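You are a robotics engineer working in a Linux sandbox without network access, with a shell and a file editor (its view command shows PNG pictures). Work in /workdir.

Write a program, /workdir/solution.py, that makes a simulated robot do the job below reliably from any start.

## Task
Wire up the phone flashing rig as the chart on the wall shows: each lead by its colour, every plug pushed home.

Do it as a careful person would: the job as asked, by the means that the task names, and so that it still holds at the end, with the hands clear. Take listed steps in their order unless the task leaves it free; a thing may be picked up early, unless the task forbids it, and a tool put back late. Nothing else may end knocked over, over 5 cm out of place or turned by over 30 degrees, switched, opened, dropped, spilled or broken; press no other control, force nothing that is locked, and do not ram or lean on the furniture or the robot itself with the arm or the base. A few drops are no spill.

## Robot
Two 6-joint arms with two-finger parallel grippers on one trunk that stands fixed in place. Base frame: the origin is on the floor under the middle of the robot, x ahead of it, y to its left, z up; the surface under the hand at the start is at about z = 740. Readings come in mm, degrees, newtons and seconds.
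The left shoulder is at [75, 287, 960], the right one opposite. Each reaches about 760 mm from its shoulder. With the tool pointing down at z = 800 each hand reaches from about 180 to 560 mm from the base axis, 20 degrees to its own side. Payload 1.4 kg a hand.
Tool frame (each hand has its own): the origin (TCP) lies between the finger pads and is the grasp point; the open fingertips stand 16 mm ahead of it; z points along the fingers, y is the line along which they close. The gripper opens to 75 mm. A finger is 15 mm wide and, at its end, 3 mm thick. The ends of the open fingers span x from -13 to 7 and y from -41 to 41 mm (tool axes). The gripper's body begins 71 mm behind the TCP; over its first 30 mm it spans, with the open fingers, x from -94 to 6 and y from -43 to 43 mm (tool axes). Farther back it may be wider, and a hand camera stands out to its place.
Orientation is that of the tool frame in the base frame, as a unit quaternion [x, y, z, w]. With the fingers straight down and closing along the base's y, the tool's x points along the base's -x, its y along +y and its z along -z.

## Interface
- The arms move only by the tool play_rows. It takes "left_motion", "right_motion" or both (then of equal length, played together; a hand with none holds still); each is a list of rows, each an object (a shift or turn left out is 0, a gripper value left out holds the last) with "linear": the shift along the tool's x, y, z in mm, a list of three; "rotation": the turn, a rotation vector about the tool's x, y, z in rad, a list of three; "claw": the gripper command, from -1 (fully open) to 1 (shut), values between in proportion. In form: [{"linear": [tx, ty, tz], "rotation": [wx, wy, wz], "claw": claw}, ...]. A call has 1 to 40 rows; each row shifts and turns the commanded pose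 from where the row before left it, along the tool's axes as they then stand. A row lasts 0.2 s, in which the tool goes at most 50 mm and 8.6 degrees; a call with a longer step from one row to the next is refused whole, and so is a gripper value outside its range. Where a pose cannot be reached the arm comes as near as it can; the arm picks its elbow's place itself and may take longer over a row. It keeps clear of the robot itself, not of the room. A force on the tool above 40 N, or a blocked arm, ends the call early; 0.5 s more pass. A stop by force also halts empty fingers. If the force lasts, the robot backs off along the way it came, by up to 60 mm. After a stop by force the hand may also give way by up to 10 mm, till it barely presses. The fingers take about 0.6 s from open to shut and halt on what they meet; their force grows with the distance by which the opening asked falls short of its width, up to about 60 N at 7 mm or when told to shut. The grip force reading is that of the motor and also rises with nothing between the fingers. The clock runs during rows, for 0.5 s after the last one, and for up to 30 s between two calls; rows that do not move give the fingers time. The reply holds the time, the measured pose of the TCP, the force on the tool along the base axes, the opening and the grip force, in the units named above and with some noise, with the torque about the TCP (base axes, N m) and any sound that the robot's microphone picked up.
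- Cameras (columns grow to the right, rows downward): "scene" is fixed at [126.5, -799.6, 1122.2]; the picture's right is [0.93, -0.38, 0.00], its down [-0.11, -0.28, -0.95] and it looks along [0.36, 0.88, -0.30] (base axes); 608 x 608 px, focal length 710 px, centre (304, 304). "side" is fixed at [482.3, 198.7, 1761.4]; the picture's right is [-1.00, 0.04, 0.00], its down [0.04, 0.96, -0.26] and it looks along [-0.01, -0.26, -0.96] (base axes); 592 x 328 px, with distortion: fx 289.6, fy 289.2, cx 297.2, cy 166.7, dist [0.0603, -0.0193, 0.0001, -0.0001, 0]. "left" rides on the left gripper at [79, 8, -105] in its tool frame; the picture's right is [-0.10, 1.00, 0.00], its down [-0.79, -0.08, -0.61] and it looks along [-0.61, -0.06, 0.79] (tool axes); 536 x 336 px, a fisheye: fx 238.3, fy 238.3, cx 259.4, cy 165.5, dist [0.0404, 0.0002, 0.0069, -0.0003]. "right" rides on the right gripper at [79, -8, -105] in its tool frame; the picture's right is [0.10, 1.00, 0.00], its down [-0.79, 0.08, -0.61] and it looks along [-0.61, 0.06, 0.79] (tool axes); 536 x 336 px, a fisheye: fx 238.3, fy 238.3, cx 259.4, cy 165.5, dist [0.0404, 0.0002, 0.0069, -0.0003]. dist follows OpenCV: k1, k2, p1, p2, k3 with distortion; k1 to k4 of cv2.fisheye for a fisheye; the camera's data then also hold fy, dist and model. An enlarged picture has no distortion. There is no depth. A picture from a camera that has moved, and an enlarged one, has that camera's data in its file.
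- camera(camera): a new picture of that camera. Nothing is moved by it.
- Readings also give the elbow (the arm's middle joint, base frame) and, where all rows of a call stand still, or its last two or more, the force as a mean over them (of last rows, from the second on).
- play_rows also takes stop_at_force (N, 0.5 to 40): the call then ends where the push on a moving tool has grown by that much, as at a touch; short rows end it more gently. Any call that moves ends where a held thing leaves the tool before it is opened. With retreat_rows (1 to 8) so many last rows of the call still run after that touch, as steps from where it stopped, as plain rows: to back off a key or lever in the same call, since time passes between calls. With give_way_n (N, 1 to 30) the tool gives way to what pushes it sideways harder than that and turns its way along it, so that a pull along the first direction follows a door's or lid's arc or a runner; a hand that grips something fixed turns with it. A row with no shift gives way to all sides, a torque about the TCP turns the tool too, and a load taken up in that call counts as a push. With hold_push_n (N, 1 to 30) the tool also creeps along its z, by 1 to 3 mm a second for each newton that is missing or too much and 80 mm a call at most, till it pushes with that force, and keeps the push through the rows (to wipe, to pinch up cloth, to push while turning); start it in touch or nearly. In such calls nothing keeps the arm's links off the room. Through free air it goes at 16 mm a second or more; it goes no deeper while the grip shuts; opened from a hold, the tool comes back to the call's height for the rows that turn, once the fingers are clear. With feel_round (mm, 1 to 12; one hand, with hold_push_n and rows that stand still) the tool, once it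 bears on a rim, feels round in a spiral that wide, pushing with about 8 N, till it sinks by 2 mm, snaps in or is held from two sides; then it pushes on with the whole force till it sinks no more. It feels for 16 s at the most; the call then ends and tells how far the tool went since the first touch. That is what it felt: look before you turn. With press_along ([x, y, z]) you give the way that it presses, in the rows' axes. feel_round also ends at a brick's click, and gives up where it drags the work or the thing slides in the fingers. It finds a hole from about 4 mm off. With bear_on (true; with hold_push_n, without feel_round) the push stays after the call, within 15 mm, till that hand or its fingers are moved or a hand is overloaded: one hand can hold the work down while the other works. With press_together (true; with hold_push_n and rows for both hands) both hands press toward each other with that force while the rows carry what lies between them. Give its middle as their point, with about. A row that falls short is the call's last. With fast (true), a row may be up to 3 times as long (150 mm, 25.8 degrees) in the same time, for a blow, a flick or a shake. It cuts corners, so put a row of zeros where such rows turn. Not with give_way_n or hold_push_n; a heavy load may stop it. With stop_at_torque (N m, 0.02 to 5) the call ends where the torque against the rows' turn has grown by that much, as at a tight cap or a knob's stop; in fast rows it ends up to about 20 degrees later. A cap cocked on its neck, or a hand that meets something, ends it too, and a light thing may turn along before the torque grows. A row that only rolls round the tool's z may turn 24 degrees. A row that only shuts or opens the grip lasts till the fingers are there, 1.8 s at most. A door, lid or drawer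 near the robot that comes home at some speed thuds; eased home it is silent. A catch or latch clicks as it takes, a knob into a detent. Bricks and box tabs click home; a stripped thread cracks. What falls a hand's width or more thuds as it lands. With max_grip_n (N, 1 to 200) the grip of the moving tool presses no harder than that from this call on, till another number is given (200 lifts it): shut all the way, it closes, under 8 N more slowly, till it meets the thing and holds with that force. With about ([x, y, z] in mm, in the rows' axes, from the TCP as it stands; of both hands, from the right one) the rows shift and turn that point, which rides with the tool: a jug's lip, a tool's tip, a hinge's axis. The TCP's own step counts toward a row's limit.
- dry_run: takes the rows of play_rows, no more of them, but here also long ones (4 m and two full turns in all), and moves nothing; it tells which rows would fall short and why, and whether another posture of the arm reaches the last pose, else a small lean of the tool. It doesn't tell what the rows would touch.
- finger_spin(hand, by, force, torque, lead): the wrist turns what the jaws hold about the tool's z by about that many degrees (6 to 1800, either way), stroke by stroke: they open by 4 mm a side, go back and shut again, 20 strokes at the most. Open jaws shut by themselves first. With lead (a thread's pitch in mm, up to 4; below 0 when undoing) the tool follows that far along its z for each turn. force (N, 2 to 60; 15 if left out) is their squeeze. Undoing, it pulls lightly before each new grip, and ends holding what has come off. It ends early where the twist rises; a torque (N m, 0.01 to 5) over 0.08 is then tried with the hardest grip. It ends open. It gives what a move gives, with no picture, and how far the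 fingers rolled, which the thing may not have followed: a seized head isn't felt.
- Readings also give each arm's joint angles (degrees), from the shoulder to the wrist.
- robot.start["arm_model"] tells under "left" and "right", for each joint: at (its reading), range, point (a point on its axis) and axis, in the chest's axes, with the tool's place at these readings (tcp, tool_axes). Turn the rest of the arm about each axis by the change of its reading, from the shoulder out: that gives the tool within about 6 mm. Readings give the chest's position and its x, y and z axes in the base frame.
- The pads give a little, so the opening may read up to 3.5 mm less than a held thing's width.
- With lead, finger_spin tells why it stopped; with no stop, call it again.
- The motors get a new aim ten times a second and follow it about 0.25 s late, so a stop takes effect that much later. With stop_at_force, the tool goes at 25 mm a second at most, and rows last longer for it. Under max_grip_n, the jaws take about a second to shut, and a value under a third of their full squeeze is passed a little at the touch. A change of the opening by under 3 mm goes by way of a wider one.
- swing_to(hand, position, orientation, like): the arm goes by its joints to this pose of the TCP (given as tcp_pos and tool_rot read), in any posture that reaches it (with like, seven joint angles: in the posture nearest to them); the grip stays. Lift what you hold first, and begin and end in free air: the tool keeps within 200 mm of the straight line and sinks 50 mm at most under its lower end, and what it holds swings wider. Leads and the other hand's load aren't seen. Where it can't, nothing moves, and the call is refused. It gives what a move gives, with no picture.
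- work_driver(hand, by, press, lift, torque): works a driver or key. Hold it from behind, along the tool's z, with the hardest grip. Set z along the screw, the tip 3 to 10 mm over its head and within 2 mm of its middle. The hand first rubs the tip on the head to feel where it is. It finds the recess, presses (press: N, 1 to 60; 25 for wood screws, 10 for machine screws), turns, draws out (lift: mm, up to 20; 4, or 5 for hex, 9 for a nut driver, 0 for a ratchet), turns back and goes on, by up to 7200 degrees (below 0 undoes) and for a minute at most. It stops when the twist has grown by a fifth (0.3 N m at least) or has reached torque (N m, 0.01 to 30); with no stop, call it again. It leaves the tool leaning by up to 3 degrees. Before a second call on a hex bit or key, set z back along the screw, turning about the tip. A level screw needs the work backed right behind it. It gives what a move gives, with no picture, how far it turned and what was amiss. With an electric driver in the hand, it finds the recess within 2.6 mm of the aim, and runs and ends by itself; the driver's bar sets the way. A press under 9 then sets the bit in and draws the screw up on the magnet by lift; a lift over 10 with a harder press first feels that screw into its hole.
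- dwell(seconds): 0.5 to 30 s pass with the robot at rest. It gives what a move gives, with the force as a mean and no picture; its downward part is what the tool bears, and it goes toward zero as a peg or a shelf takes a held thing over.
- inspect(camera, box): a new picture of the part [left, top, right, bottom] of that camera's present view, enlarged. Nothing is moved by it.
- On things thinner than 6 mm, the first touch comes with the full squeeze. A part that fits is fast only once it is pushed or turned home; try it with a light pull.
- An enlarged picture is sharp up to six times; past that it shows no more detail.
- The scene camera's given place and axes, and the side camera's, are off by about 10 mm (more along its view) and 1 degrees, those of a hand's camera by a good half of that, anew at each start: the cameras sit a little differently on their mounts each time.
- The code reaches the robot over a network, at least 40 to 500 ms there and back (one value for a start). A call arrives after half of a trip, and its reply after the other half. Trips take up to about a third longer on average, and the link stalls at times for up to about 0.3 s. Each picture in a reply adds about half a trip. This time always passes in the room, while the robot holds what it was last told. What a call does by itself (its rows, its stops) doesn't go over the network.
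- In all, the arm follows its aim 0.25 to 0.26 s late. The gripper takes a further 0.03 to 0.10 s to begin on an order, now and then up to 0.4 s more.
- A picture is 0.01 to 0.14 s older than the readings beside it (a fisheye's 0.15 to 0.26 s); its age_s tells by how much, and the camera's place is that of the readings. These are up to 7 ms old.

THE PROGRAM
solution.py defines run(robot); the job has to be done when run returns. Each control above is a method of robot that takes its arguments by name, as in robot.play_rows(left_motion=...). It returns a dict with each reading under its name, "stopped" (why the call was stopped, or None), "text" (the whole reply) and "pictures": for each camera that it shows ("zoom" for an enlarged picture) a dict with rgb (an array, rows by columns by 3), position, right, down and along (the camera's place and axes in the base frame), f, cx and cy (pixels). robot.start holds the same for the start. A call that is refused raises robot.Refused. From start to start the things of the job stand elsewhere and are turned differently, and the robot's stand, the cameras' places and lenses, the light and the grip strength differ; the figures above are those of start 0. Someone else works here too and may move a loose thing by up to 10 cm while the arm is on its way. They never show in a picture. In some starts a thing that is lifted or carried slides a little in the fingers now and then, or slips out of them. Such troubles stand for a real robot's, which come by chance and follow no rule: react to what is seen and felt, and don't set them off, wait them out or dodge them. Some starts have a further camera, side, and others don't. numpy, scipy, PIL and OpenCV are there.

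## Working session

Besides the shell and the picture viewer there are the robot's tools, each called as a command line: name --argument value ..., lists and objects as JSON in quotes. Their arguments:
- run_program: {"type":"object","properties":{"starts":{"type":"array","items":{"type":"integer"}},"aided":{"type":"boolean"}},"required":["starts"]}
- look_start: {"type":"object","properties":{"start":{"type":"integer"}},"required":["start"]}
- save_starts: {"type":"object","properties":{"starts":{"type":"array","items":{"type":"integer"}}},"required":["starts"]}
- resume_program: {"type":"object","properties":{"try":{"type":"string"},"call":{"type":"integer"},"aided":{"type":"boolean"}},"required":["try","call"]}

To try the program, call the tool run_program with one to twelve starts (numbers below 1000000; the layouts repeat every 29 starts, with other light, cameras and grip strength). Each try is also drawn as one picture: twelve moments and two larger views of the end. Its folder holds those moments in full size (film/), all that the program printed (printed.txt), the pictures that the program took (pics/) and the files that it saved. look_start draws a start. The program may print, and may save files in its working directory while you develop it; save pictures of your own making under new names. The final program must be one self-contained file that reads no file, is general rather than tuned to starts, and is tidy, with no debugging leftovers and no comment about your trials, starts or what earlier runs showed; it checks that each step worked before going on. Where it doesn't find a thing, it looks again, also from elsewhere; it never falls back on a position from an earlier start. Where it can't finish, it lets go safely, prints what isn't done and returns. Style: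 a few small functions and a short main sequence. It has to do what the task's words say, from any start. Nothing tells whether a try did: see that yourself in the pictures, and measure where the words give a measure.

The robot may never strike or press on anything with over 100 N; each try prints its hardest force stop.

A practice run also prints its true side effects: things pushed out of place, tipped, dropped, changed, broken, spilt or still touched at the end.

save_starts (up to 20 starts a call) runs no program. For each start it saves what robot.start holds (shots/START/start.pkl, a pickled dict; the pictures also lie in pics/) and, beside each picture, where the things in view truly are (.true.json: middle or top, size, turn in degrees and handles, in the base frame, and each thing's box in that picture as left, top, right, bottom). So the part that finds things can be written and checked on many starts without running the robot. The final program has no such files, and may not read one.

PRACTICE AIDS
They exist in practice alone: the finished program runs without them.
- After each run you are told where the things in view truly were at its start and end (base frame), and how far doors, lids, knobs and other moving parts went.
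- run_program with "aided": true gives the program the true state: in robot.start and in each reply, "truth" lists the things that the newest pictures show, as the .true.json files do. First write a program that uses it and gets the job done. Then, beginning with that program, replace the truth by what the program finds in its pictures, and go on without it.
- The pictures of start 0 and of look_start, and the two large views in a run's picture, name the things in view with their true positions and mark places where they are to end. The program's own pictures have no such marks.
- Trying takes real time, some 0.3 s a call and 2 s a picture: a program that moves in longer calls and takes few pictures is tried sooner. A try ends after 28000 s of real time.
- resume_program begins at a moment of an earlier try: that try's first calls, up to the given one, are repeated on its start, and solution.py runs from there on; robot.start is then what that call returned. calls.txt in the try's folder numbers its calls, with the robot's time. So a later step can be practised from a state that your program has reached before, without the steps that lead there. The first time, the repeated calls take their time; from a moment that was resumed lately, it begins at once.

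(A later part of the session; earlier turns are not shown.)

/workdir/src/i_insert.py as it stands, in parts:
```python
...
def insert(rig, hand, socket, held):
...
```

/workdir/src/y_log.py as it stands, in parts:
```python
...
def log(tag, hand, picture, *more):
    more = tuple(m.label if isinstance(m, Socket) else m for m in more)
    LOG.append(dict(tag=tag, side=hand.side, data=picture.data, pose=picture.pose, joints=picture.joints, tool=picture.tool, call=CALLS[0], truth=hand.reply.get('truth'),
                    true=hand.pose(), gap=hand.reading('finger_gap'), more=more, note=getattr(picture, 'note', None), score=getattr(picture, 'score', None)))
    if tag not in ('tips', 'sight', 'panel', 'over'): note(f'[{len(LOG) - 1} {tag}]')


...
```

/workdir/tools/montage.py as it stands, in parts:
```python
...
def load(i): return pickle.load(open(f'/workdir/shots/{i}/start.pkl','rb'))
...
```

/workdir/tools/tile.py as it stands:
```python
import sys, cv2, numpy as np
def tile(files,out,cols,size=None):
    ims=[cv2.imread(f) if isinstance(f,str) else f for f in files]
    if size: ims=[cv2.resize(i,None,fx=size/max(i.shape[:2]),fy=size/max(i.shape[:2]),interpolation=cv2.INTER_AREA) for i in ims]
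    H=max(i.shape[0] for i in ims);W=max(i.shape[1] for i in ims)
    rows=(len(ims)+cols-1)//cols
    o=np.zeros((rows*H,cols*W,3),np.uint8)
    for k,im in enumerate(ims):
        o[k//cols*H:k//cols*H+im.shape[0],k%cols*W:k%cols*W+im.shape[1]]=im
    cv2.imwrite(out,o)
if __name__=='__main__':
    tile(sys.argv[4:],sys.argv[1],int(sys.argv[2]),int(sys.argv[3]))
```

```bash
cd /workdir && cat src/e_plug.py src/f_plan.py
```

```text
# ---------------------------------------------------------------- seeing the plugs
# A plug's frame lies in the middle of its body's front: x along the metal tip, y across its width, z up.
Kind = namedtuple('Kind', 'width height length tip bevel')
BARREL, USB_A, USB_C = Kind(11, 11, 28, 10, 3.2), Kind(17, 10, 27, 10, 0.7), Kind(14, 9, 27, 7, 0.7)
COLOURS = ('red', 'orange', 'white', 'green')


def strength(rgb, colour):
    """How strongly each pixel shows a lead's colour."""
    r, g, b = np.moveaxis(rgb.astype(np.float32), -1, 0)
    amber = np.minimum(r - g, g - b)
    return {'red': r - 2 * g + b, 'orange': 1.2 * amber + np.minimum(0.8 * r, 4 * amber), 'white': np.minimum(r, b),
            'green': 2 * (g - np.maximum(r, b))}[colour].clip(0)


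def block(near, far, half, low, high):
    return np.array(list(product((near, far), (-half, half), (low, high))), float)


class Plan:
    """The table as a picture shows it, seen from above at 1 px a mm, with a map for each lead's colour."""
    LEVEL = TABLE + 5

    def __init__(self, picture, solids, middle, half):
        self.corner, self.eye = np.subtract(middle[:2], half), picture.pose[:3, 3]
        x, y = np.meshgrid(*(low + np.arange(2.0 * size) for low, size in zip(self.corner, half)))
        points = np.dstack([x, y, np.full_like(x, self.LEVEL)])
        rgb, clear = picture.sample(points), np.ones(picture.rgb.shape[:2], np.uint8)
        for place, corners in solids:
            inside = apply(place, np.linspace(corners[:, None], corners[None], 5).reshape(-1, 3))
            inside = inside[apply(inverse(picture.pose), inside)[:, 2] > 20]
            if len(inside):
                cv2.fillConvexPoly(clear, cv2.convexHull(np.int32(picture.project(inside))), 0)
        self.seen = (cv2.remap(clear, np.float32(picture.project(points)), None, cv2.INTER_NEAREST) > 0) & (rgb.max(2) > 45)
        wood = np.where(self.seen[..., None], rgb, np.median(rgb[self.seen], axis=0) if self.seen.any() else 0)
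        wood = cv2.medianBlur(np.uint8(wood), 45)
        self.maps = {colour: self.seen * np.float32(np.clip(
            2.5 * (strength(rgb, colour) - strength(wood, colour)) / (wood[..., 0] + 10.0) - 0.25, 0, 1)) for colour in COLOURS}
        self.rgb = rgb

    def plugs(self, colour, kind):
        """Rough poses of the plugs of that colour and about that shape."""
        shade, found = np.pad(self.maps[colour], 50), []
        thick = cv2.morphologyEx(shade, cv2.MORPH_OPEN, cv2.getStructuringElement(cv2.MORPH_ELLIPSE, (9, 9)))
        _, _, stats, middles = cv2.connectedComponentsWithStats(np.uint8(thick > 0.35))
        for column, row in np.int32(middles[1:][stats[1:, cv2.CC_STAT_AREA] > 140]):
            window, middle = shade[row - 48:row + 49, column - 48:column + 49], self.corner + (column - 50, row - 50)
            slant = (middle - self.eye[:2]) / (self.eye[2] - self.LEVEL)
            scores = np.array([cv2.matchTemplate(window, stencil(kind, yaw, slant), cv2.TM_CCORR) for yaw in range(0, 360, 6)])
            turn, y, x = np.unravel_index(scores.argmax(), scores.shape)
            if scores.max() > 0.55:
                SCORES.append(round(float(scores.max()), 2))
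                place = upright(*middle + (x - 12, y - 12), 6 * turn, TABLE + kind.height / 2)
                found.append(place @ pose((kind.length / 2, 0, 0)))
        return found

    def read(self, shade, points):
        return cv2.remap(shade, np.float32(points[None, :, :2] - self.corner), None, cv2.INTER_LINEAR)[0]

    def clutter(self, colour, place, near, far, half):
        """The area in mm2 that the other leads cover of a strip along a place's x."""
        points = apply(place, list(product(np.arange(near, far), np.arange(-half, half), [0])))
        return sum(np.sum(self.read(self.maps[other], points) > 0.5) for other in COLOURS if other != colour)

    def follow(self, colour, place, steps):
        """Poses along a lead, every 10 mm backward from this one, as far as it shows."""
        for _ in range(steps):
            turns = [place @ pose(turn=(0, 0, turn)) for turn in range(-24, 25, 4)]
            scores = [self.read(self.maps[colour], apply(turn, [(-x, y, 0) for x in range(4, 18) for y in (-1, 0, 1)])).mean()
                      for turn in turns]
            if max(scores) < 0.4:
                return
            place = turns[np.argmax(scores)] @ pose((-10, 0, 0))
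            yield place
SCORES = []


def stencil(kind, yaw, slant):
    """Weights that answer to a plug's body with its lead behind it and none of its colour beside or before it."""
    def shadow(corners):
        points, mask = apply(upright(0, 0, yaw, 0) @ pose((kind.length / 2, 0, 0)), corners), np.zeros((73, 73), np.uint8)
        cv2.fillConvexPoly(mask, cv2.convexHull(np.int32(16 * (points[:, :2] + points[:, 2:] * slant + 36))), 1, shift=4)
        return mask
    body, lead = shadow(body_corners(kind)), shadow(block(-kind.length - 16, -kind.length, 1.5, 0, 0))
    core, spine = cv2.erode(body, np.ones((3, 3))), shadow(block(-60, 0, 2.5, 0, 0))
    ring = cv2.dilate(body, np.ones((11, 11))) > cv2.dilate(body, np.ones((3, 3))) + cv2.dilate(spine, np.ones((5, 5)))
    parts = ((0.1, core), (0.6, core > spine), (0.3, lead > body), (-0.6, ring), (-0.3, shadow(block(8, 18, 4, 0, 0)) > body))
    return np.float32(sum(weight * part / max(part.sum(), 1) for weight, part in parts))


def around(plug, margin):
    return apply(plug, block(-14 - margin, margin - 14, margin, -6, 6))


def body_corners(kind):
    half, top = kind.width / 2, kind.height / 2
    return np.array([(x, side * y, up * z) for x in (-0.3, 0.3 - kind.length) for side in (-1, 1) for up in (-1, 1)
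                     for y, z in ((half, top - kind.bevel), (half - kind.bevel, top))])


def match_outline(picture, colour, kind, place, reach):
    """Points on the rim of the plug's body, the outward ways from them, and the pixels where its colour ends."""
    corners = body_corners(kind)
    pixels = picture.project(apply(place, corners))
    px_per_mm = picture.data['f'] / np.linalg.norm(place[:3, 3] - picture.pose[:3, 3])
    hull, points, normals = cv2.convexHull(np.float32(pixels), returnPoints=False).ravel(), [], []
    for a, b in zip(hull, np.roll(hull, -1)):
        (dx, dy), length = pixels[b] - pixels[a], np.linalg.norm(pixels[b] - pixels[a])
        for part in np.arange(0.7, length / px_per_mm - 0.6, 0.7) * px_per_mm / length:
            points.append(corners[a] + part * (corners[b] - corners[a]))
            normals.append((dy / length, -dx / length))
    points, normals = np.array(points), np.array(normals)
    steps = np.arange(-reach - 0.3, reach + 0.3, 0.05) * px_per_mm
    lines = picture.project(apply(place, points))[:, None] + steps[:, None] * normals[:, None]
    shade = cv2.GaussianBlur(strength(picture.rgb, colour), (0, 0), 1)
    profiles = cv2.remap(shade, np.float32(lines), None, cv2.INTER_LINEAR, borderMode=cv2.BORDER_REPLICATE)
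    drops = cv2.blur(profiles[:, :-12] - profiles[:, 12:], (3, 1))
    sharp = drops.max(1) > 0.3 * np.percentile(drops.max(1), 75) + 4
    ends = lines[np.arange(len(lines)), drops.argmax(1) + 6]
    picture.debug = ends[sharp]
    return points[sharp], normals[sharp], ends[sharp], px_per_mm, len(points)


def fit_plug(pictures, colour, kind, guess, doubts, reaches=(4, 2, 1, 1), slack=0.01):
    """The plug's pose from its outline, and the share of the outline that fits. The doubts are those of the guess.
    Shade and gloss may widen or narrow each outline a little, and each picture may be off by its slack."""
    middle, values = pose((-kind.length / 2, 0, 0)), np.zeros(6 + 4 * len(pictures))

    def placed(values):
        return guess @ middle @ nudge(values) @ inverse(middle)

    def misses(values):
        return np.concatenate([
            (((picture.project(apply(placed(values), points)) - ends) / px_per_mm + own[:2] + own[2:] * normals) * normals).sum(1)
            for picture, (points, normals, ends, px_per_mm, _), own in zip(pictures, matches, values[6:].reshape(-1, 4))]) / 0.25
    for reach in reaches:
        matches = [match_outline(picture, colour, kind, placed(values), reach) for picture in pictures]
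        if any(len(points) < 10 for points, *_ in matches):
            return guess, 0
        values, left = settle(misses, values, np.r_[doubts, [slack, slack, 0.3, 0.3] * len(pictures)] / 4, 5)
    return placed(values), np.sum(np.abs(left) < 2) / sum(count for *_, count in matches)


def plug_edges(kind):
    """Short pieces of the edges that show from behind a held plug: its rear face, its front's top, its sleeve's end."""
    half, top, bevel = kind.width / 2, kind.height / 2, kind.bevel
    roof = np.array([(half, top - bevel), (half - bevel, top), (bevel - half, top), (-half, top - bevel)])
    circle = [(np.cos(angle), np.sin(angle)) for angle in np.linspace(0, 2 * np.pi, 9)]
    rims = ((0.5 - kind.length, np.r_[roof, -roof, roof[:1]]), (-0.5, roof), (-kind.length - 11, 2.8 * np.array(circle)))
    pieces = []
    for x, rim in rims:
        for a, b in zip(rim, rim[1:]):
            ends = np.linspace((x, *a), (x, *b), round(np.linalg.norm(b - a) / 3.5) + 1)
            pieces += [np.linspace(c, d, 6)[1:-1] for c, d in zip(ends, ends[1:])]
    return np.array(pieces)


def fit_held(picture, kind, guess):
    """The pose of the plug between the fingers, where it may sit higher or lower and pitched, and how well that fits."""
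    image, pieces = cv2.GaussianBlur(np.log(np.float32(picture.rgb) + 20), (0, 0), 1), plug_edges(kind)
    rear = pose((-kind.length, 0, 0))

    def fitness(place):
        pixels = picture.project(apply(place, pieces))
        along = pixels[:, -1:] - pixels[:, :1]
        across = 3 * along[..., ::-1] * (1, -1) / np.linalg.norm(along, axis=2, keepdims=True)
        sides = [cv2.remap(image, np.float32(pixels + side * across), None, cv2.INTER_LINEAR) for side in (-1, 1)]
        return np.tanh(np.linalg.norm(np.mean(sides[0] - sides[1], axis=1), axis=1) / 0.25).mean()
    best = np.zeros(3)
    for steps in (((-0.5, 0.5), np.arange(-7, 7.1, 0.4), np.arange(-15, 15.1, 1.5)), np.outer((0.3, 0.15, 0.5), np.arange(-2, 3))):
        tries = best + list(product(*steps))
        places = [guess @ rear @ pose((0, y, z), (0, pitch, 0)) @ inverse(rear) for y, z, pitch in tries]
        scores = np.array([fitness(place) for place in places]) - 0.006 * np.abs(tries[:, 2])
        best = tries[scores.argmax()]
    return places[scores.argmax()], scores.max()


# ---------------------------------------------------------------- planning
Socket = namedtuple('Socket', 'label colour kind box y z')
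CHART = (Socket('meter IN', 'red', BARREL, 'meter', 33, 35.5), Socket('supply DC', 'red', BARREL, 'supply', 37, 35.5),
         Socket('meter OUT', 'orange', BARREL, 'meter', -33, 35.5), Socket('cradle BATTERY', 'orange', BARREL, 'cradle', 36.7, 25.1),
         Socket('supply USB', 'white', USB_A, 'supply', -37, 35.5), Socket('flasher POWER', 'white', USB_C, 'flasher', 35, 35.5),
         Socket('cradle PHONE', 'green', USB_C, 'cradle', -23.8, 63.3), Socket('flasher DATA', 'green', USB_A, 'flasher', -35, 35.5))
Solid = namedtuple('Solid', 'place corners')
STAND = Solid(upright(0, 0, 0), block(-200, 165, 400, 0, 125))
Grasp = namedtuple('Grasp', 'tilt skew lean flipped')


def gripper(gap):
    """Points on the outside of the gripper, its wrist and its camera, in the tool's frame."""
    sections = ((16, -7, 3), (5, -18, 5), (-6, -29, 7), (-28, -51, 16), (-55, -94, 27), (-71, -94, 27))
    fingers = [(x, side * (gap / 2 + thick), z) for z, far, thick in sections for x in np.linspace(6, far, 4) for side in (-1, 1)]
    return np.array(fingers + list(product((6, -44, -94), (-45, 0, 45), (-72, -101, -180)))
                    + list(product((72, 102), (-22, 0, 22), (-103, -135))))


def clearance(points, solids):
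    """How far these points stay from the nearest solid."""
    gaps = []
    for place, corners in solids:
        local = apply(inverse(place), points)
        gaps.append(np.maximum(corners.min(0) - local, local - corners.max(0)).max(1).min())
    return min(gaps)


def hold(kind, grasp):
    """The tool's pose in the frame of a plug that lies on the table: its lower fingertip just reaches the table."""
    tilt, skew, lean, flipped = grasp
    back = 14 + 6 * tilt / 45 * (-1 if flipped else 1)
    rise = (kind.width / 2 + 3) * abs(np.sin(np.radians(lean))) - kind.height / 2
    return aimed((-back, 0, rise), skew + 180 * flipped, tilt, lean) @ pose((-min(6, tilt / 2), 0, -16))


def opening(kind, grasp):
    return kind.width + 9 + 0.4 * abs(grasp.skew)


GRASPS = sorted((Grasp(*values) for values in product((45, 38, 25, 10, 0), (0, 10, -10, 20, -20), (0, 12, -12, 24, -24), (0, 1))
                 if not (values[3] and values[0] > 10)),
                key=lambda grasp: 3 * (45 - grasp.tilt) + abs(grasp.skew) + abs(grasp.lean) ** 2 / 6 + 30 * grasp.flipped)


class Rig:
    """What is known of the bench."""

    def __init__(self, hands, boxes):
        self.hands, self.boxes, self.filled, self.hints = hands, boxes, [], {colour: [] for colour in COLOURS}

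    def place(self, socket):
        return self.boxes[socket.box] @ pose((0, socket.y, socket.z))

    def solids(self, margin=0):
        boxes = [Solid(self.boxes[name], block(-margin, box.depth + margin, box.width / 2 + margin, 0, box.height + margin))
                 for name, box in BOXES.items()]
        return boxes + [Solid(self.place(socket), block(-45 - margin, 0, 9 + margin, -6 - margin, 6 + margin))
                        for socket in self.filled]

    def pluggers(self, socket):
        """The hands that can put a plug into this socket."""
        goals = [self.place(socket) @ pose((-back, 0, 0)) @ hold(socket.kind, GRASPS[0]) for back in (-10, 70)]
        return [hand for hand in self.hands if hand.margin(*goals) > 10]

    def grasps(self, hands, kind, plug, choices):
        """The ways in which these hands can take the plug, the best first."""
        solids = self.solids() + [STAND]
        for grasp in choices:
            goal = plug @ hold(kind, grasp)
            if clearance(apply(goal, gripper(opening(kind, grasp))), solids) > 7:
                margins = [hand.margin(goal, shifted(goal, (0, 0, CLEAR - goal[2, 3]))) for hand in hands]
                if max(margins) > 6:
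                    yield hands[np.argmax(margins)], grasp

    def call(self, hand):
        """Clear the other hand away for this one."""
        for other in self.hands:
            if other is not hand and other.pose()[1, 3] * other.sign < 380:
                rest(other)
        return hand
```

```bash
cd /workdir && cat src/g_find.py src/h_take.py src/i_insert.py src/y_log.py /tmp/exp.py tools/build.py tools/show.py tools/lib.py
```

```text
# ---------------------------------------------------------------- finding a plug on the table
LOOKOUTS = [(x, y) for y in (380, 130, -130, -380) for x in (430, 300)]


def look_down(rig, x, y):
    """Look at the table from above this place, and note the plugs that lie there."""
    hand = rig.call(rig.hands[int(y < 0)])
    hand.travel(aimed((np.clip(x, 290, 440), np.clip(y, -420, 420), 930), 0, 0))
    if hand.reading('finger_gap') < 70:
        hand.grip(75)
    picture = hand.look()
    plan, seen = Plan(picture, rig.solids(6), (410, picture.pose[1, 3]), (210, 220)), {}
    for colour in COLOURS:
        seen[colour] = plan.plugs(colour, BARREL if colour in ('red', 'orange') else USB_C)
        rig.hints[colour] = [plug[:2, 3] for plug in seen[colour]] + [
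            hint for hint in rig.hints[colour] if all(np.linalg.norm(hint - plug[:2, 3]) > 30 for plug in seen[colour])]
    log('over', hand, picture, seen)
    return hand, seen


def flat(plug):
    return upright(plug[0, 3], plug[1, 3], heading(plug), plug[2, 3])


def examine(rig, hand, socket, rough):
    """Look closely at a plug: its pose and the plan round it if it fits the socket, else None."""
    picture = hand.zoom(around(rough, 45))
    plan, fits = Plan(picture, rig.solids(3), rough[:, 3], (70, 70)), []
    for kind in (BARREL,) if socket.kind == BARREL else (USB_A, USB_C):
        for plug in plan.plugs(socket.colour, kind):
            if np.linalg.norm(plug[:2, 3] - rough[:2, 3]) < 40:
                plug, share = fit_plug([picture], socket.colour, kind, plug, (4, 4, 2, 2, 2, 8))
                fits.append((share, kind, plug))
    share, kind, plug = max(fits, key=lambda fit: fit[0], default=(0, None, None))
    log('examine', hand, picture, socket, plug)
    note('examine', socket.label, [(round(float(f[0]), 2), f[1].width) for f in fits], None if plug is None else twist(plug))
    return (flat(plug), plan) if share > 0.35 and kind == socket.kind else None


def find_plug(rig, socket):
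    """A loose plug for the socket and the plan round it: looked for where one was last seen, then all over the table."""
    side = 1 if CHART.index(socket) % 2 == 0 else -1
    hints = sorted(rig.hints[socket.colour], key=lambda hint: -side * hint[1])
    for x, y in [hint + (10, 0) for hint in hints] + LOOKOUTS[::side]:
        hand, seen = look_down(rig, x, y)
        for rough in sorted(seen[socket.colour], key=lambda plug: -side * plug[1, 3]):
            found = examine(rig, hand, socket, rough)
            if found:
                return found
    raise Trouble('its plug was not found')


# ---------------------------------------------------------------- taking a plug

def squared(held):
    """A plug's pose in the tool's frame once the shutting fingers have centred it and turned it square to them."""
    along, across = held[:3, 0] * (1, 0, 1), (0, np.sign(held[1, 1]), 0)
    along /= np.linalg.norm(along)
    return np.r_[np.c_[along, across, np.cross(along, across), apply(held, (-17, 0, 0)) * (1, 0, 1) + 17 * along], [[0, 0, 0, 1]]]


def take(rig, hand, socket, plug, grasp):
    """Pick the plug up; gives its pose in the tool's frame."""
    colour, kind = socket.colour, socket.kind
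    tool = hold(kind, grasp)
    rig.call(hand).grip(opening(kind, grasp))
    hand.travel(shifted(plug @ tool, (0, 0, 70)), 5)
    high = hand.zoom(around(plug, 40))
    seen = Plan(high, rig.solids(), plug[:, 3], (70, 70)).plugs(colour, kind)
    log('high', hand, high, socket, plug)
    seen = [other for other in seen if np.abs(twist(inverse(plug) @ other)).max() < 25]
    if not seen:
        raise Trouble('the plug is no longer where it was seen')
    plug, share = fit_plug([high], colour, kind, upright(*seen[0][:2, 3], heading(plug), plug[2, 3]), (4, 4, 1, 2, 2, 4))
    note('high', twist(plug), share)
    hand.move(shifted(flat(plug) @ tool, (0, 0, 24)), 2)
    low = hand.zoom(around(plug, 24))
    plug, share = fit_plug([high, low], colour, kind, flat(plug), (6, 6, 6, 4, 4, 4))
    log('low', hand, low, socket, plug)
    note('both', twist(plug), share)
    goal = flat(plug) @ tool
    hand.move(shifted(goal, (0, 0, 13)), 1.2)
    for height in (6, 0, -2):
        hand.move(shifted(goal, (0, 0, height)), 1.2, tries=1)
    note('down', twist(inverse(plug) @ hand.pose() @ inverse(tool)), hand.reading('force'))
    log('down', hand, hand.zoom(around(plug, 24)), socket, plug)
    hand.play([{'claw': 1}, {}, {}])
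    held = squared(inverse(hand.pose()) @ flat(plug))
    hand.move(shifted(hand.pose(), apply(flat(plug), (-15, 0, 50)) - plug[:3, 3]), tries=1)
    gap = hand.reading('finger_gap')
    note('gap', gap, kind.width)
    log('lifted', hand, hand.zoom(around(hand.pose() @ held, 20)), socket, held)
    if not -4 < gap - kind.width < 0.5:
        raise Trouble('the plug is not in the fingers as it should be')
    return held


# ---------------------------------------------------------------- plugging in

def resight(rig, hand, name, reaches):
    """Update a box's pose from a new picture of its panel."""
    picture = hand.zoom(panel_outline(name, rig.boxes[name], 5))
    place = fit_panel(picture, name, rig.boxes[name], 2, reaches)
    log('panel', hand, picture, name, place)
    note('panel', None if place is None else twist(inverse(rig.boxes[name]) @ place), getattr(picture, 'note', 0))
    if place is not None:
        rig.boxes[name] = place
    return place is not None


def insert(rig, hand, socket, held):
    def goal(gap):
        return rig.place(socket) @ pose((-gap - socket.kind.tip, 0, 0)) @ inverse(held)

    def state(what):
        note(what, twist(inverse(rig.place(socket)) @ hand.pose() @ held), hand.reading('force'), hand.reading('finger_gap'), hand.reply['stopped'], hand.reply.get('heard'))
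    hand.travel(goal(60), 4)
    resight(rig, hand, socket.box, (12, 4, 2, 1))
    hand.move(goal(30), 2)
    resight(rig, hand, socket.box, (4, 2, 1))
    log('held', hand, hand.zoom(around(hand.pose() @ held, 20)), socket, held)
    hand.move(goal(16), 2, tries=1)
    hand.move(goal(10), 1, tries=2)
    resight(rig, hand, socket.box, (3, 1))
    checkpoint(rig, hand=hand.side, socket=tuple(socket), held=held)
    for gap in (7, 5, 3, 1.5):
        hand.move(goal(gap), 1, tries=1)
    state('near')
    axis = rig.place(socket)[:3, 0] @ hand.pose()[:3, :3]
    hand.play([{}] * 5, hold_push_n=10, feel_round=3, press_along=axis.tolist())
    state('felt')
    note([line for line in hand.reply['text'].splitlines() if not line.startswith(('left', 'right', 'chest'))])
    log('pushed', hand, hand.zoom(around(hand.pose() @ held, 20)), socket, held)
    hand.grip(socket.kind.width + 12)
    state('open')
    hand.move(shifted(hand.pose(), rig.place(socket)[:3, :3] @ (-15, 0, 50)), tries=1)
    log('after', hand, hand.zoom(around(rig.place(socket), 25)), socket)
    rig.filled.append(socket)



LOG = []
CALLS = [0]


class Counted:
    def __init__(self, robot):
        self.robot, self.start, self.Refused = robot, robot.start, robot.Refused

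    def __getattr__(self, name):
        def call(**options):
            CALLS[0] += 1
            return getattr(self.robot, name)(**options)
        return call


def log(tag, hand, picture, *more):
    more = tuple(m.label if isinstance(m, Socket) else m for m in more)
    LOG.append(dict(tag=tag, side=hand.side, data=picture.data, pose=picture.pose, joints=picture.joints, tool=picture.tool, call=CALLS[0], truth=hand.reply.get('truth'),
                    true=hand.pose(), gap=hand.reading('finger_gap'), more=more, note=getattr(picture, 'note', None), score=getattr(picture, 'score', None)))
    if tag not in ('tips', 'sight', 'panel', 'over'): note(f'[{len(LOG) - 1} {tag}]')


def checkpoint(rig, **more):
    import pickle
    if 'socket' in more: more['socket'] = more['socket'][0]
    pickle.dump(dict(start=rig.hands[0].robot.start, cal=[(h.mount, h.offsets) for h in rig.hands], boxes=rig.boxes,
                     filled=[s.label for s in rig.filled], hints=rig.hints, **more), open(f'cp{CALLS[0]}.pkl', 'wb'))
    note('checkpoint', CALLS[0])


def restore(robot, run, call):
    import pickle
    D = pickle.load(open(f'/workdir/runs/{run}/cp{call}.pkl', 'rb'))
    robot = Counted(robot)
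    robot.start, CALLS[0] = D['start'], call
    hands = Hand(robot, 'left'), Hand(robot, 'right')
    reply = robot.dwell(seconds=.5)
    for h, (m, o) in zip(hands, D['cal']):
        h.mount, h.offsets, h.reply = m, o, reply
    rig = Rig(hands, D['boxes'])
    rig.filled, rig.hints = [s for s in CHART if s.label in D['filled']], D['hints']
    if 'socket' in D: D['socket'] = [s for s in CHART if s.label == D['socket']][0]
    if 'hand' in D: D['hand'] = hands[D['hand'] == 'right']
    return rig, D


def dump(robot, **more):
    import pickle
    pickle.dump(dict(log=LOG, start=robot.start, **more), open('log.pkl', 'wb'))


def note(*what):
    with np.printoptions(precision=1, suppress=True, linewidth=220), open('notes.txt', 'a') as file:
        print(*[round(float(w), 2) if isinstance(w, (float, np.floating)) else w for w in what], file=file, end=' ' if str(what[0])[0] == '[' and len(what) == 1 and isinstance(what[0], str) else '\n')

def run(robot):
    robot=Counted(robot)
    hands = Hand(robot, 'left'), Hand(robot, 'right')
    try:
        rig=Rig(hands,survey(hands))
        for x,y in LOOKOUTS: look_down(rig,x,y)
        note(rig.hints)
        for socket in CHART:
            note('=====',socket.label);checkpoint(rig)
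            try:
                plug,plan=find_plug(rig,socket)
                hand,grasp=next(rig.grasps(rig.pluggers(socket),socket.kind,plug,[g for g in GRASPS if g.tilt>=38 and abs(g.lean)<20]),(None,None))
                note(hand and hand.side,grasp)
                if hand is None: continue
                held=take(rig,hand,socket,plug,grasp)
                insert(rig,hand,socket,held)
            except Trouble as e:
                note('TROUBLE',e)
                for h in hands: h.grip(40)
        for h in hands: rest(h)
    finally:
        dump(robot,cal=[(h.mount,h.offsets) for h in hands])
import sys,glob
parts=sorted(glob.glob('/workdir/src/[a-y]_*.py'))
if len(sys.argv)>1: parts=[p for p in parts if 'main' not in p or '+main' in sys.argv]+[a for a in sys.argv[1:] if a[0]!='+']
s=''.join(open(p).read() for p in parts).replace('@ATLAS@',open('/workdir/src/atlas.txt').read())
open('/workdir/solution.py','w').write(s)
import sys; sys.path.insert(0,'/workdir/tools')
from lib import *
L=pickle.load(open(f'/workdir/runs/{sys.argv[1]}/log.pkl','rb'))
tags=sys.argv[4].split(',') if len(sys.argv)>4 else None
ims=[]
for i,e in enumerate(L['log']):
    if (tags and (e['tag'] in tags or str(i) in tags)) or (not tags and e['tag'] not in('tips','sight')):
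        im=e['data']['rgb'][::-1,::-1,::-1].copy()
        cv2.putText(im,f"{i} {e['tag']}",(5,30),0,1,(255,255,0),2);ims.append(im)
tile(ims,'/workdir/view/p.png',int(sys.argv[2]),int(sys.argv[3]))
import glob,pickle,sys,json
sys.path.insert(0,'/workdir/tools')
exec(''.join(open(p).read() for p in sorted(glob.glob('/workdir/src/[a-y]_*.py'))).replace('@ATLAS@',open('/workdir/src/atlas.txt').read()))
from tile import tile
from truth import truth
np.set_printoptions(precision=1,suppress=True,linewidth=200)
NAMES={'current meter':'meter','bench supply':'supply','phone cradle':'cradle','flashing unit':'flasher'}
def true_box(start,name):
    t=[t for t in truth(start%29) if NAMES.get(t['name'])==name]
    return upright(*t[0]['centre'][:2],t[0]['yaw']+90)@pose((-BOXES[name].depth/2,0,0)) if t else None
```

```bash
cd /workdir && ls runs && cat runs/014_start20/notes.txt | cut -c1-260 | head -190; cat tools/truth.py
```

```text
003_start6
004_start6
006_start1
007_start1
007_start16
008_start0
008_start16
008_start7
008_start9
009_start16
010_start12
010_start20
010_start26
010_start7
011_start20
012_start20
013_start20
014_start20
{'red': [array([ 449.5, -174.7]), array([440. , 351.8])], 'orange': [array([ 313.1, -262.9]), array([408.9, 252.7])], 'white': [array([ 466.8, -360.4]), array([424.4, 165.2])], 'green': [array([ 247.6, -280.6]), array([280.4, 242.2])]}
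===== meter IN
checkpoint 67
[31 examine] examine meter IN [(0.22, 11)] [435.5 352.  744.8  -0.5  -0.9  90.4]
[33 examine] examine meter IN [(0.2, 11)] [ 446.7 -174.3  744.9    0.3   -0.9  -83.7]
[35 examine] examine meter IN [(0.52, 11)] [435.9 350.7 744.2  -0.7  -0.3  89.7]
left Grasp(tilt=45, skew=0, lean=0, flipped=0)
[36 high] high [435.  353.6 744.3   0.1  -0.4  89.5] 0.85
[37 low] both [435.1 350.9 746.   -2.   -0.9  89.5] 0.71
down [-0.3  1.  -1.   2.1 -0.7  0.1] [-4.0, 1.1, 1.1]
[38 down] gap 9.6 11
[39 lifted] panel [-0.1 -1.2  1.5  0.3 -0.   0.1] (50, 50, 92)
panel [-1.2  1.1 -0.1 -0.   0.   0.2] (46, 47, 92)
[42 held] panel [ 0.1  0.2 -0.5 -0.  -0.2  0.1] (49, 50, 92)
checkpoint 108
near [-13.1   0.1  -1.1  -0.1   0.1  -0.1] [-1.4, -1.1, -0.2] 9.6 None None
felt [-1.1  0.5 -0.7 -0.4  4.5 -2.2] [0.4, -0.5, -1.3] 9.6 stopped in row 5 (left hand): it sank and bears again, or is held from two sides; the commanded pose is now the measured one snap
['t: 211.8', 'the left tool went since the first touch: [7.1, 2.0, 1.9]', 'heard: snap', 'stopped in row 5 (left hand): it sank and bears again, or is held from two sides; the commanded pose is now the measured one']
[44 pushed] open [ 0.1  0.1 -0.1 -0.4  4.  -2.5] [-0.7, 0.1, -0.4] 23.5 None None
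[45 after] ===== supply DC
checkpoint 117
[47 examine] examine supply DC [(0.6, 11)] [ 446.2 -159.3  744.7    0.4   -0.9  -85.6]
left Grasp(tilt=45, skew=0, lean=0, flipped=0)
[48 high] high [ 446.2 -161.8  744.9   -1.2   -0.9  -86. ] 0.63
[49 low] both [ 446.2 -163.   744.3   -2.9   -0.8  -85.6] 0.46
down [ 0.8 -0.5  2.9  1.3  2.4  0.1] [-1.9, 3.8, 4.7]
[50 down] gap 9.1 11
[51 lifted] panel [-1.3 -2.3  2.5  0.  -0.1  0.2] (51, 62, 108)
panel [ 0.7  2.6 -0.1 -0.   0.1  0.4] (45, 49, 108)
[54 held] panel [-0.1  0.3 -0.   0.1 -0.1  0. ] (49, 52, 108)
checkpoint 150
near [-11.5   1.7  -0.5   0.3   0.1   0.2] [-2.6, 1.7, -1.3] 9.1 None None
felt [ 2.8  1.  -4.9  2.2  6.3 -3.8] [-0.5, -0.4, -0.6] 9.1 stopped in row 5 (left hand): it sank and bears again, or is held from two sides; the commanded pose is now the measured one None
['t: 269.9', 'the left tool went since the first touch: [6.2, 1.5, 1.9]', 'stopped in row 5 (left hand): it sank and bears again, or is held from two sides; the commanded pose is now the measured one']
[56 pushed] open [ 2.6  1.2 -5.   2.1  6.4 -3.6] [-0.7, 0.9, 0.0] 23.5 None None
[57 after] ===== meter OUT
checkpoint 159
[60 examine] examine meter OUT [(0.45, 11)] [ 312.6 -264.3  744.6    0.7   -1.2 -101.4]
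left Grasp(tilt=45, skew=0, lean=0, flipped=0)
[61 high] high [ 310.5 -274.5  744.9    1.1   -1.  -100.5] 0.59
[62 low] both [ 311.6 -269.4  747.9   -0.3   -4.  -101.1] 0.55
down [-0.2  0.5  1.6 -2.7  2.4  0.1] [-1.5, 1.6, 2.7]
[63 down] gap 9.3 11
[64 lifted] panel [ 1.6  1.   0.5 -0.  -0.   0.2] (45, 46, 92)
panel [-1.3 -1.5  0.2 -0.1 -0.1 -0.4] (42, 43, 92)
[67 held] panel [-0.2  1.2  0.2  0.1  0.   0. ] (43, 44, 92)
checkpoint 202
near [-10.8  -0.    0.5   0.3  -0.3  -0.3] [-0.8, 0.1, 0.7] 9.3 None None
felt [ 3.7  1.  -4.3  1.3  4.8 -2.4] [-0.8, -0.3, 0.3] 9.3 stopped in row 5 (left hand): it sank and bears again, or is held from two sides; the commanded pose is now the measured one snap
['t: 338.3', 'the left tool went since the first touch: [7.0, 1.4, 1.2]', 'heard: snap', 'stopped in row 5 (left hand): it sank and bears again, or is held from two sides; the commanded pose is now the measured one']
[69 pushed] open [ 3.7  0.7 -4.2  1.3  4.8 -2.6] [-0.3, -1.1, 0.1] 23.0 None None
[70 after] ===== cradle BATTERY
checkpoint 211
[73 examine] examine cradle BATTERY [(0.47, 11)] [368.3 239.9 744.6  -1.3  -2.1 110.2]
right Grasp(tilt=45, skew=-10, lean=0, flipped=0)
[74 high] high [368.3 249.7 744.4   0.1  -0.8 109.2] 0.69
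[75 low] both [368.8 246.9 748.2   2.2  -7.  108.8] 0.58
down [ 0.6 -0.4  2.7  3.7  4.9  0.2] [-0.3, -2.1, 3.7]
[76 down] gap 9.1 11
[77 lifted] panel [-0.6 -1.9  3.   0.  -0.9  0.1] (42, 42, 74)
panel [-0.2 -0.5  0.5  0.2 -0.2  0.4] (36, 38, 74)
[80 held] panel [-0.6 -0.2 -0.4 -0.2  0.1 -0. ] (42, 43, 74)
checkpoint 248
near [-10.3   0.1  -0.1   0.1   0.1  -0.1] [1.5, 1.5, -1.3] 9.1 None None
felt [ 7.6 -0.5 -4.6 -2.2  7.9  3.1] [0.3, -0.4, -1.9] 9.1 stopped in row 5 (right hand): it sank and bears again, or is held from two sides; the commanded pose is now the measured one snap
['t: 409.4', 'the right tool went since the first touch: [6.9, -0.4, 1.9]', 'heard: snap', 'stopped in row 5 (right hand): it sank and bears again, or is held from two sides; the commanded pose is now the measured one']
[82 pushed] open [ 7.2  0.7 -4.9 -2.1  8.   3.2] [-0.7, -0.6, 0.6] 23.3 None None
[83 after] ===== supply USB
checkpoint 257
[85 examine] examine supply USB [(0.8, 17), (0.5, 14)] [415.1 165.  745.7   0.4  -1.4  89.8]
right Grasp(tilt=45, skew=0, lean=0, flipped=0)
[86 high] high [417.2 169.5 746.5   1.2  -1.4  90.2] 0.47
[87 low] both [417.1 162.8 750.7  -0.1  -0.5  90.3] 0.46
down [-1.3 -1.7 -1.8  0.1  0.1 -0.1] [-5.3, -3.7, 0.9]
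[88 down] gap 15.8 17
[89 lifted] panel [ 2.  -1.4  2.4  0.5 -0.6 -1. ] (47, 51, 108)
panel [ 0.1 -0.4  0.3  0.1 -0.3 -0.3] (33, 36, 108)
[92 held] panel [-0.2 -0.2 -0.   0.   0.2  0.1] (35, 37, 108)
checkpoint 295
near [-12.4  -0.5  -0.1  -0.1   0.3  -0.1] [-1.4, -0.3, 0.0] 15.8 None None
felt [-1.7 -0.7  0.1 -2.2  9.2  3.5] [-14.1, -3.8, 6.1] 15.8 None None
['t: 482.5', 'the right tool went since the first touch: [5.7, -0.5, 4.6]']
[94 pushed] open [11.9 -1.6  7.1 -1.1  6.8  2.3] [-10.1, -2.4, 2.3] 28.6 None None
[95 after] ===== flasher POWER
checkpoint 304
[97 examine] examine flasher POWER [(0.58, 17), (0.81, 14)] [ 458.5 -306.7  743.7    1.1   -1.4  -79.3]
right Grasp(tilt=45, skew=10, lean=0, flipped=0)
[98 high] high [ 458.3 -308.9  743.6   -0.1   -1.5  -79.7] 0.72
[99 low] both [ 457.5 -307.2  745.6    2.3   -4.6  -79.8] 0.72
down [-0.4  0.4 -0.8 -4.2  1.8  0.1] [0.1, 0.2, 2.0]
[100 down] gap 12.1 14
[101 lifted] panel [-0.9 -2.1  2.7  0.1 -0.  -0.2] (89, 104, 185)
panel [-0.6 -0.  -0.  -0.1  0.1 -0. ] (81, 95, 185)
[104 held] panel [-0.2  0.3 -0.2  0.  -0.2  0.2] (82, 96, 185)
checkpoint 335
near [-9.9 -0.2 -0.6  0.1 -0.1 -0.2] [-0.9, -0.7, -0.1] 12.1 None None
felt [-1.   1.6 -1.6  0.   3.9  0.1] [2.3, 0.7, -2.5] 12.1 stopped in row 5 (right hand): it sank and bears again, or is held from two sides; the commanded pose is now the measured one snap
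['t: 534.1', 'the right tool went since the first touch: [5.5, 0.3, 1.6]', 'heard: snap', 'stopped in row 5 (right hand): it sank and bears again, or is held from two sides; the commanded pose is now the measured one']
[106 pushed] open [-0.1  1.2 -1.2 -0.2  3.7  0. ] [0.9, 0.1, 0.0] 26.3 None None
[107 after] ===== cradle PHONE
checkpoint 344
[109 examine] examine cradle PHONE [(0.47, 17), (0.82, 14)] [279.7 241.9 742.8  -2.3  -2.3  86.2]
right Grasp(tilt=45, skew=0, lean=0, flipped=0)
[110 high] high [281.7 254.5 744.    0.4  -0.1  86.5] 0.71
[111 low] both [281.5 248.5 747.3   0.1   0.8  86.5] 0.61
down [ 1.1 -0.8  3.3 -0.4 -1.   0.1] [-0.4, -2.0, 2.9]
[112 down] gap 12.1 14
[113 lifted] panel [ 1.8  1.5 -1.2  0.   1.1 -0.5] (44, 44, 74)
panel [-1.1 -0.1 -0.1 -0.1  0.2 -0.1] (51, 51, 74)
[116 held] panel [-0.4 -0.1 -0.1 -0.1  0.1  0.1] (54, 54, 74)
checkpoint 382
near [-9.4 -0.4 -0.7 -0.1  0.4  0.2] [-5.1, -1.7, 0.4] 12.2 None None
felt [ 4.5  0.1 -6.1 -1.7  5.7  1.5] [0.5, 0.5, -1.7] 12.2 stopped in row 5 (right hand): it sank and bears again, or is held from two sides; the commanded pose is now the measured one snap
['t: 596.5', 'the right tool went since the first touch: [5.9, -0.2, 1.3]', 'heard: snap', 'stopped in row 5 (right hand): it sank and bears again, or is held from two sides; the commanded pose is now the measured one']
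[118 pushed] open [ 4.9 -0.3 -6.  -1.7  5.7  1.6] [-0.8, 0.5, -0.3] 26.6 None None
[119 after] ===== flasher DATA
checkpoint 391
[121 examine] examine flasher DATA [(0.82, 17), (0.5, 14)] [ 259.7 -279.8  743.6    2.8   -0.9  -36.8]
None None
import json,glob,pickle,numpy as np
def truth(i):
    out={}
    for f in glob.glob(f'/workdir/shots/{i}/pics/*.true.json'):
        for t in json.load(open(f))['things']:
            out[(t['name'],tuple(t['centre']))]=t
    return list(out.values())
if __name__=='__main__':
  for i in range(29):
    T=truth(i); s=pickle.load(open(f'/workdir/shots/{i}/start.pkl','rb'))
    print(i, list(s['pictures']), s['left_tcp_pos'], s['right_tcp_pos'], s['chest position'])
    print('   ',' | '.join(f"{t['name'][:5]} {t['centre'][0]:.0f},{t['centre'][1]:.0f},{t['centre'][2]:.0f} {t['yaw']:.0f}" for t in sorted(T,key=lambda t:-t['centre'][1]) if 'lead' not in t['name'] and 'plug' not in t['name']), {tuple(t['size']) for t in T if 'lead' not in t['name'] and 'plug' not in t['name']} if i<3 else '')
    print('   ',' | '.join(f"{t['name'][:1]}{t['size'][0]:.0f} {t['centre'][0]:.0f},{t['centre'][1]:.0f},{t['centre'][2]:.0f} {t['yaw']:.0f}" for t in sorted(T,key=lambda t:(t['name'],-t['centre'][1])) if 'plug' in t['name']))
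```

View /workdir/runs/014_start20/film.png

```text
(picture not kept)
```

```bash
cd /workdir && cat > solution.py <<'E'
import time
def run(robot):
    a=time.time()
    for i in range(3): robot.dwell(seconds=5)
    print(round(a%10000,1),round(time.time()%10000,1))
E
nproc
```

```text
2
```

run_program --starts '[20,6,1]'

```text
start 20: the program ran to its end; ended at 17 s after 3 calls; force stops 0; side effects: none; picture: runs/015_start20/film.png
truly, at the start (base frame, mm): red lead middle [431.0, 80.0, 742.0]; red plug middle [436.0, 326.0, 745.0], turned -1.0 degrees; red plug middle [435.0, -167.0, 745.0], turned -175.0 degrees; orange lead middle [352.0, -12.0, 742.0]; orange plug middle [405.0, 228.0, 745.0], turned -13.0 degrees; orange plug middle [304.0, -255.0, 745.0], turned 168.0 degrees; white lead middle [422.0, -105.0, 743.0]; white plug middle [414.0, 141.0, 747.0], turned -3.0 degrees; white plug middle [448.0, -348.0, 744.0], turned -173.0 degrees; green lead middle [258.0, -25.0, 742.0]; green plug middle [276.0, 219.0, 744.0], turned -4.0 degrees; green plug middle [239.0, -271.0, 745.0], turned 176.0 degrees; bench supply middle [545.0, 48.0, 795.0], turned -84.0 degrees; phone cradle middle [559.0, -140.0, 776.0], turned -90.0 degrees; flashing unit middle [541.0, -310.0, 783.0], turned -88.0 degrees; current meter middle [555.0, 208.0, 788.0], turned -83.0 degrees
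truly, at the end (base frame, mm): red lead middle [431.0, 80.0, 742.0]; red plug middle [436.0, 326.0, 745.0], turned -1.0 degrees; red plug middle [435.0, -167.0, 745.0], turned -175.0 degrees; orange lead middle [352.0, -12.0, 742.0]; orange plug middle [405.0, 228.0, 745.0], turned -13.0 degrees; orange plug middle [304.0, -255.0, 745.0], turned 168.0 degrees; white lead middle [422.0, -105.0, 743.0]; white plug middle [414.0, 141.0, 747.0], turned -3.0 degrees; white plug middle [448.0, -348.0, 744.0], turned -173.0 degrees; green lead middle [258.0, -25.0, 742.0]; green plug middle [276.0, 219.0, 744.0], turned -4.0 degrees; green plug middle [239.0, -271.0, 745.0], turned 176.0 degrees; bench supply middle [545.0, 48.0, 795.0], turned -84.0 degrees; phone cradle middle [559.0, -140.0, 776.0], turned -90.0 degrees; flashing unit middle [541.0, -310.0, 783.0], turned -88.0 degrees; current meter middle [555.0, 208.0, 788.0], turned -83.0 degrees
5735.3 5747.6

start 6: the program ran to its end; ended at 17 s after 3 calls; force stops 0; side effects: none; picture: runs/015_start6/film.png
truly, at the start (base frame, mm): red lead middle [518.0, 62.0, 742.0]; red plug middle [552.0, 306.0, 745.0], turned -8.0 degrees; red plug middle [495.0, -183.0, 745.0], turned 175.0 degrees; orange lead middle [437.0, -61.0, 743.0]; orange plug middle [476.0, 180.0, 745.0], turned 2.0 degrees; orange plug middle [421.0, -299.0, 745.0], turned -168.0 degrees; white lead middle [458.0, -151.0, 743.0]; white plug middle [480.0, 86.0, 747.0], turned -24.0 degrees; white plug middle [497.0, -389.0, 744.0], turned -174.0 degrees; green lead middle [372.0, -162.0, 742.0]; green plug middle [308.0, 74.0, 744.0], turned 15.0 degrees; green plug middle [437.0, -400.0, 745.0], turned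 -165.0 degrees; phone cradle middle [594.0, -188.0, 776.0], turned -91.0 degrees; flashing unit middle [592.0, -351.0, 783.0], turned -85.0 degrees; bench supply middle [598.0, -12.0, 795.0], turned -81.0 degrees
truly, at the end (base frame, mm): red lead middle [518.0, 62.0, 742.0]; red plug middle [552.0, 306.0, 745.0], turned -8.0 degrees; red plug middle [495.0, -183.0, 745.0], turned 175.0 degrees; orange lead middle [437.0, -61.0, 743.0]; orange plug middle [476.0, 180.0, 745.0], turned 2.0 degrees; orange plug middle [421.0, -299.0, 745.0], turned -168.0 degrees; white lead middle [458.0, -151.0, 743.0]; white plug middle [480.0, 86.0, 747.0], turned -24.0 degrees; white plug middle [497.0, -389.0, 744.0], turned -174.0 degrees; green lead middle [372.0, -162.0, 742.0]; green plug middle [308.0, 74.0, 744.0], turned 15.0 degrees; green plug middle [437.0, -400.0, 745.0], turned -165.0 degrees; phone cradle middle [594.0, -188.0, 776.0], turned -91.0 degrees; flashing unit middle [592.0, -351.0, 783.0], turned -85.0 degrees; bench supply middle [598.0, -12.0, 795.0], turned -81.0 degrees
5735.0 5747.6

start 1: the program ran to its end; ended at 17 s after 3 calls; force stops 0; side effects: none; picture: runs/015_start1/film.png
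truly, at the start (base frame, mm): red lead middle [441.0, 160.0, 742.0]; red plug middle [468.0, 396.0, 745.0], turned -24.0 degrees; red plug middle [450.0, -84.0, 745.0], turned 177.0 degrees; orange lead middle [419.0, 31.0, 744.0]; orange plug middle [481.0, 266.0, 745.0], turned -3.0 degrees; orange plug middle [363.0, -203.0, 745.0], turned 178.0 degrees; white lead middle [432.0, -79.0, 742.0]; white plug middle [402.0, 165.0, 745.0], turned 5.0 degrees; white plug middle [457.0, -323.0, 744.0], turned -172.0 degrees; green lead middle [289.0, -26.0, 742.0]; green plug middle [313.0, 218.0, 744.0], turned -6.0 degrees; green plug middle [265.0, -272.0, 745.0], turned 174.0 degrees; bench supply middle [559.0, 85.0, 795.0], turned -90.0 degrees; current meter middle [563.0, 257.0, 788.0], turned -94.0 degrees; phone cradle middle [559.0, -90.0, 776.0], turned -90.0 degrees; flashing unit middle [562.0, -255.0, 783.0], turned -95.0 degrees
truly, at the end (base frame, mm): red lead middle [441.0, 160.0, 742.0]; red plug middle [468.0, 396.0, 745.0], turned -24.0 degrees; red plug middle [450.0, -84.0, 745.0], turned 177.0 degrees; orange lead middle [419.0, 31.0, 744.0]; orange plug middle [481.0, 266.0, 745.0], turned -3.0 degrees; orange plug middle [363.0, -203.0, 745.0], turned 178.0 degrees; white lead middle [432.0, -79.0, 742.0]; white plug middle [402.0, 165.0, 745.0], turned 5.0 degrees; white plug middle [457.0, -323.0, 744.0], turned -172.0 degrees; green lead middle [289.0, -26.0, 742.0]; green plug middle [313.0, 218.0, 744.0], turned -6.0 degrees; green plug middle [265.0, -272.0, 745.0], turned 174.0 degrees; bench supply middle [559.0, 85.0, 795.0], turned -90.0 degrees; current meter middle [563.0, 257.0, 788.0], turned -94.0 degrees; phone cradle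 middle [559.0, -90.0, 776.0], turned -90.0 degrees; flashing unit middle [562.0, -255.0, 783.0], turned -95.0 degrees
5736.0 5749.5
```

```bash
cd /workdir && python3 - <<'E'
import sys; sys.path.insert(0,'tools')
from lib import *
import collections
for r in sorted(glob.glob('runs/*/log.pkl')):
    L=pickle.load(open(r,'rb'))
    if isinstance(L,dict): print(r,collections.Counter(e['tag'] for e in L['log']),list(L))
E
python3 tools/show.py 014_start20 4 330 92,94,95,107
```

```text
runs/006_start1/log.pkl Counter({'phone cradle': 8, 'bench supply': 8, 'flashing unit': 4, 'current meter': 4}) ['log', 'start']
runs/007_start1/log.pkl Counter({'phone cradle': 16, 'bench supply': 16, 'flashing unit': 8, 'current meter': 8, 'finger': 6}) ['log', 'start']
runs/007_start16/log.pkl Counter({'phone cradle': 16, 'bench supply': 16, 'flashing unit': 8, 'current meter': 8, 'finger': 6}) ['log', 'start']
runs/008_start0/log.pkl Counter({'sight': 12, 'rough': 6, 'finger': 4, 'profile': 1}) ['log', 'start', 'tips']
runs/008_start16/log.pkl Counter({'sight': 12, 'rough': 6, 'finger': 4, 'profile': 1}) ['log', 'start', 'tips']
runs/008_start7/log.pkl Counter({'sight': 12, 'rough': 6, 'finger': 4, 'profile': 1}) ['log', 'start', 'tips']
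runs/008_start9/log.pkl Counter({'sight': 12, 'rough': 7, 'finger': 4, 'profile': 1}) ['log', 'start', 'tips']
runs/009_start16/log.pkl Counter({'sight': 14, 'tips': 4}) ['log', 'start']
runs/010_start12/log.pkl Counter({'sight': 18, 'plug': 8, 'tips': 4, 'over': 4, 'overz': 4}) ['log', 'start', 'boxes', 'cal']
runs/010_start20/log.pkl Counter({'sight': 18, 'plug': 8, 'tips': 4, 'over': 4, 'overz': 4}) ['log', 'start', 'boxes', 'cal']
runs/010_start26/log.pkl Counter({'sight': 18, 'plug': 8, 'tips': 4, 'over': 4, 'overz': 4}) ['log', 'start', 'boxes', 'cal']
runs/010_start7/log.pkl Counter({'sight': 18, 'plug': 8, 'tips': 4, 'over': 4, 'overz': 4}) ['log', 'start', 'boxes', 'cal']
runs/011_start20/log.pkl Counter({'sight': 18, 'tips': 4, 'wide': 3, 'panel': 3, 'held': 3, 'top': 1, 'high': 1, 'low': 1, 'down': 1, 'shut': 1, 'lifted': 1}) ['log', 'start', 'boxes', 'cal']
runs/012_start20/log.pkl Counter({'after': 2, 'pushed': 1}) ['log', 'start', 'boxes', 'cal']
runs/013_start20/log.pkl Counter({'sight': 18, 'over': 8, 'tips': 4}) ['log', 'start', 'cal']
runs/014_start20/log.pkl Counter({'panel': 21, 'over': 20, 'sight': 18, 'examine': 10, 'high': 7, 'low': 7, 'down': 7, 'lifted': 7, 'held': 7, 'pushed': 7, 'after': 7, 'tips': 4}) ['log', 'start', 'cal']
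```

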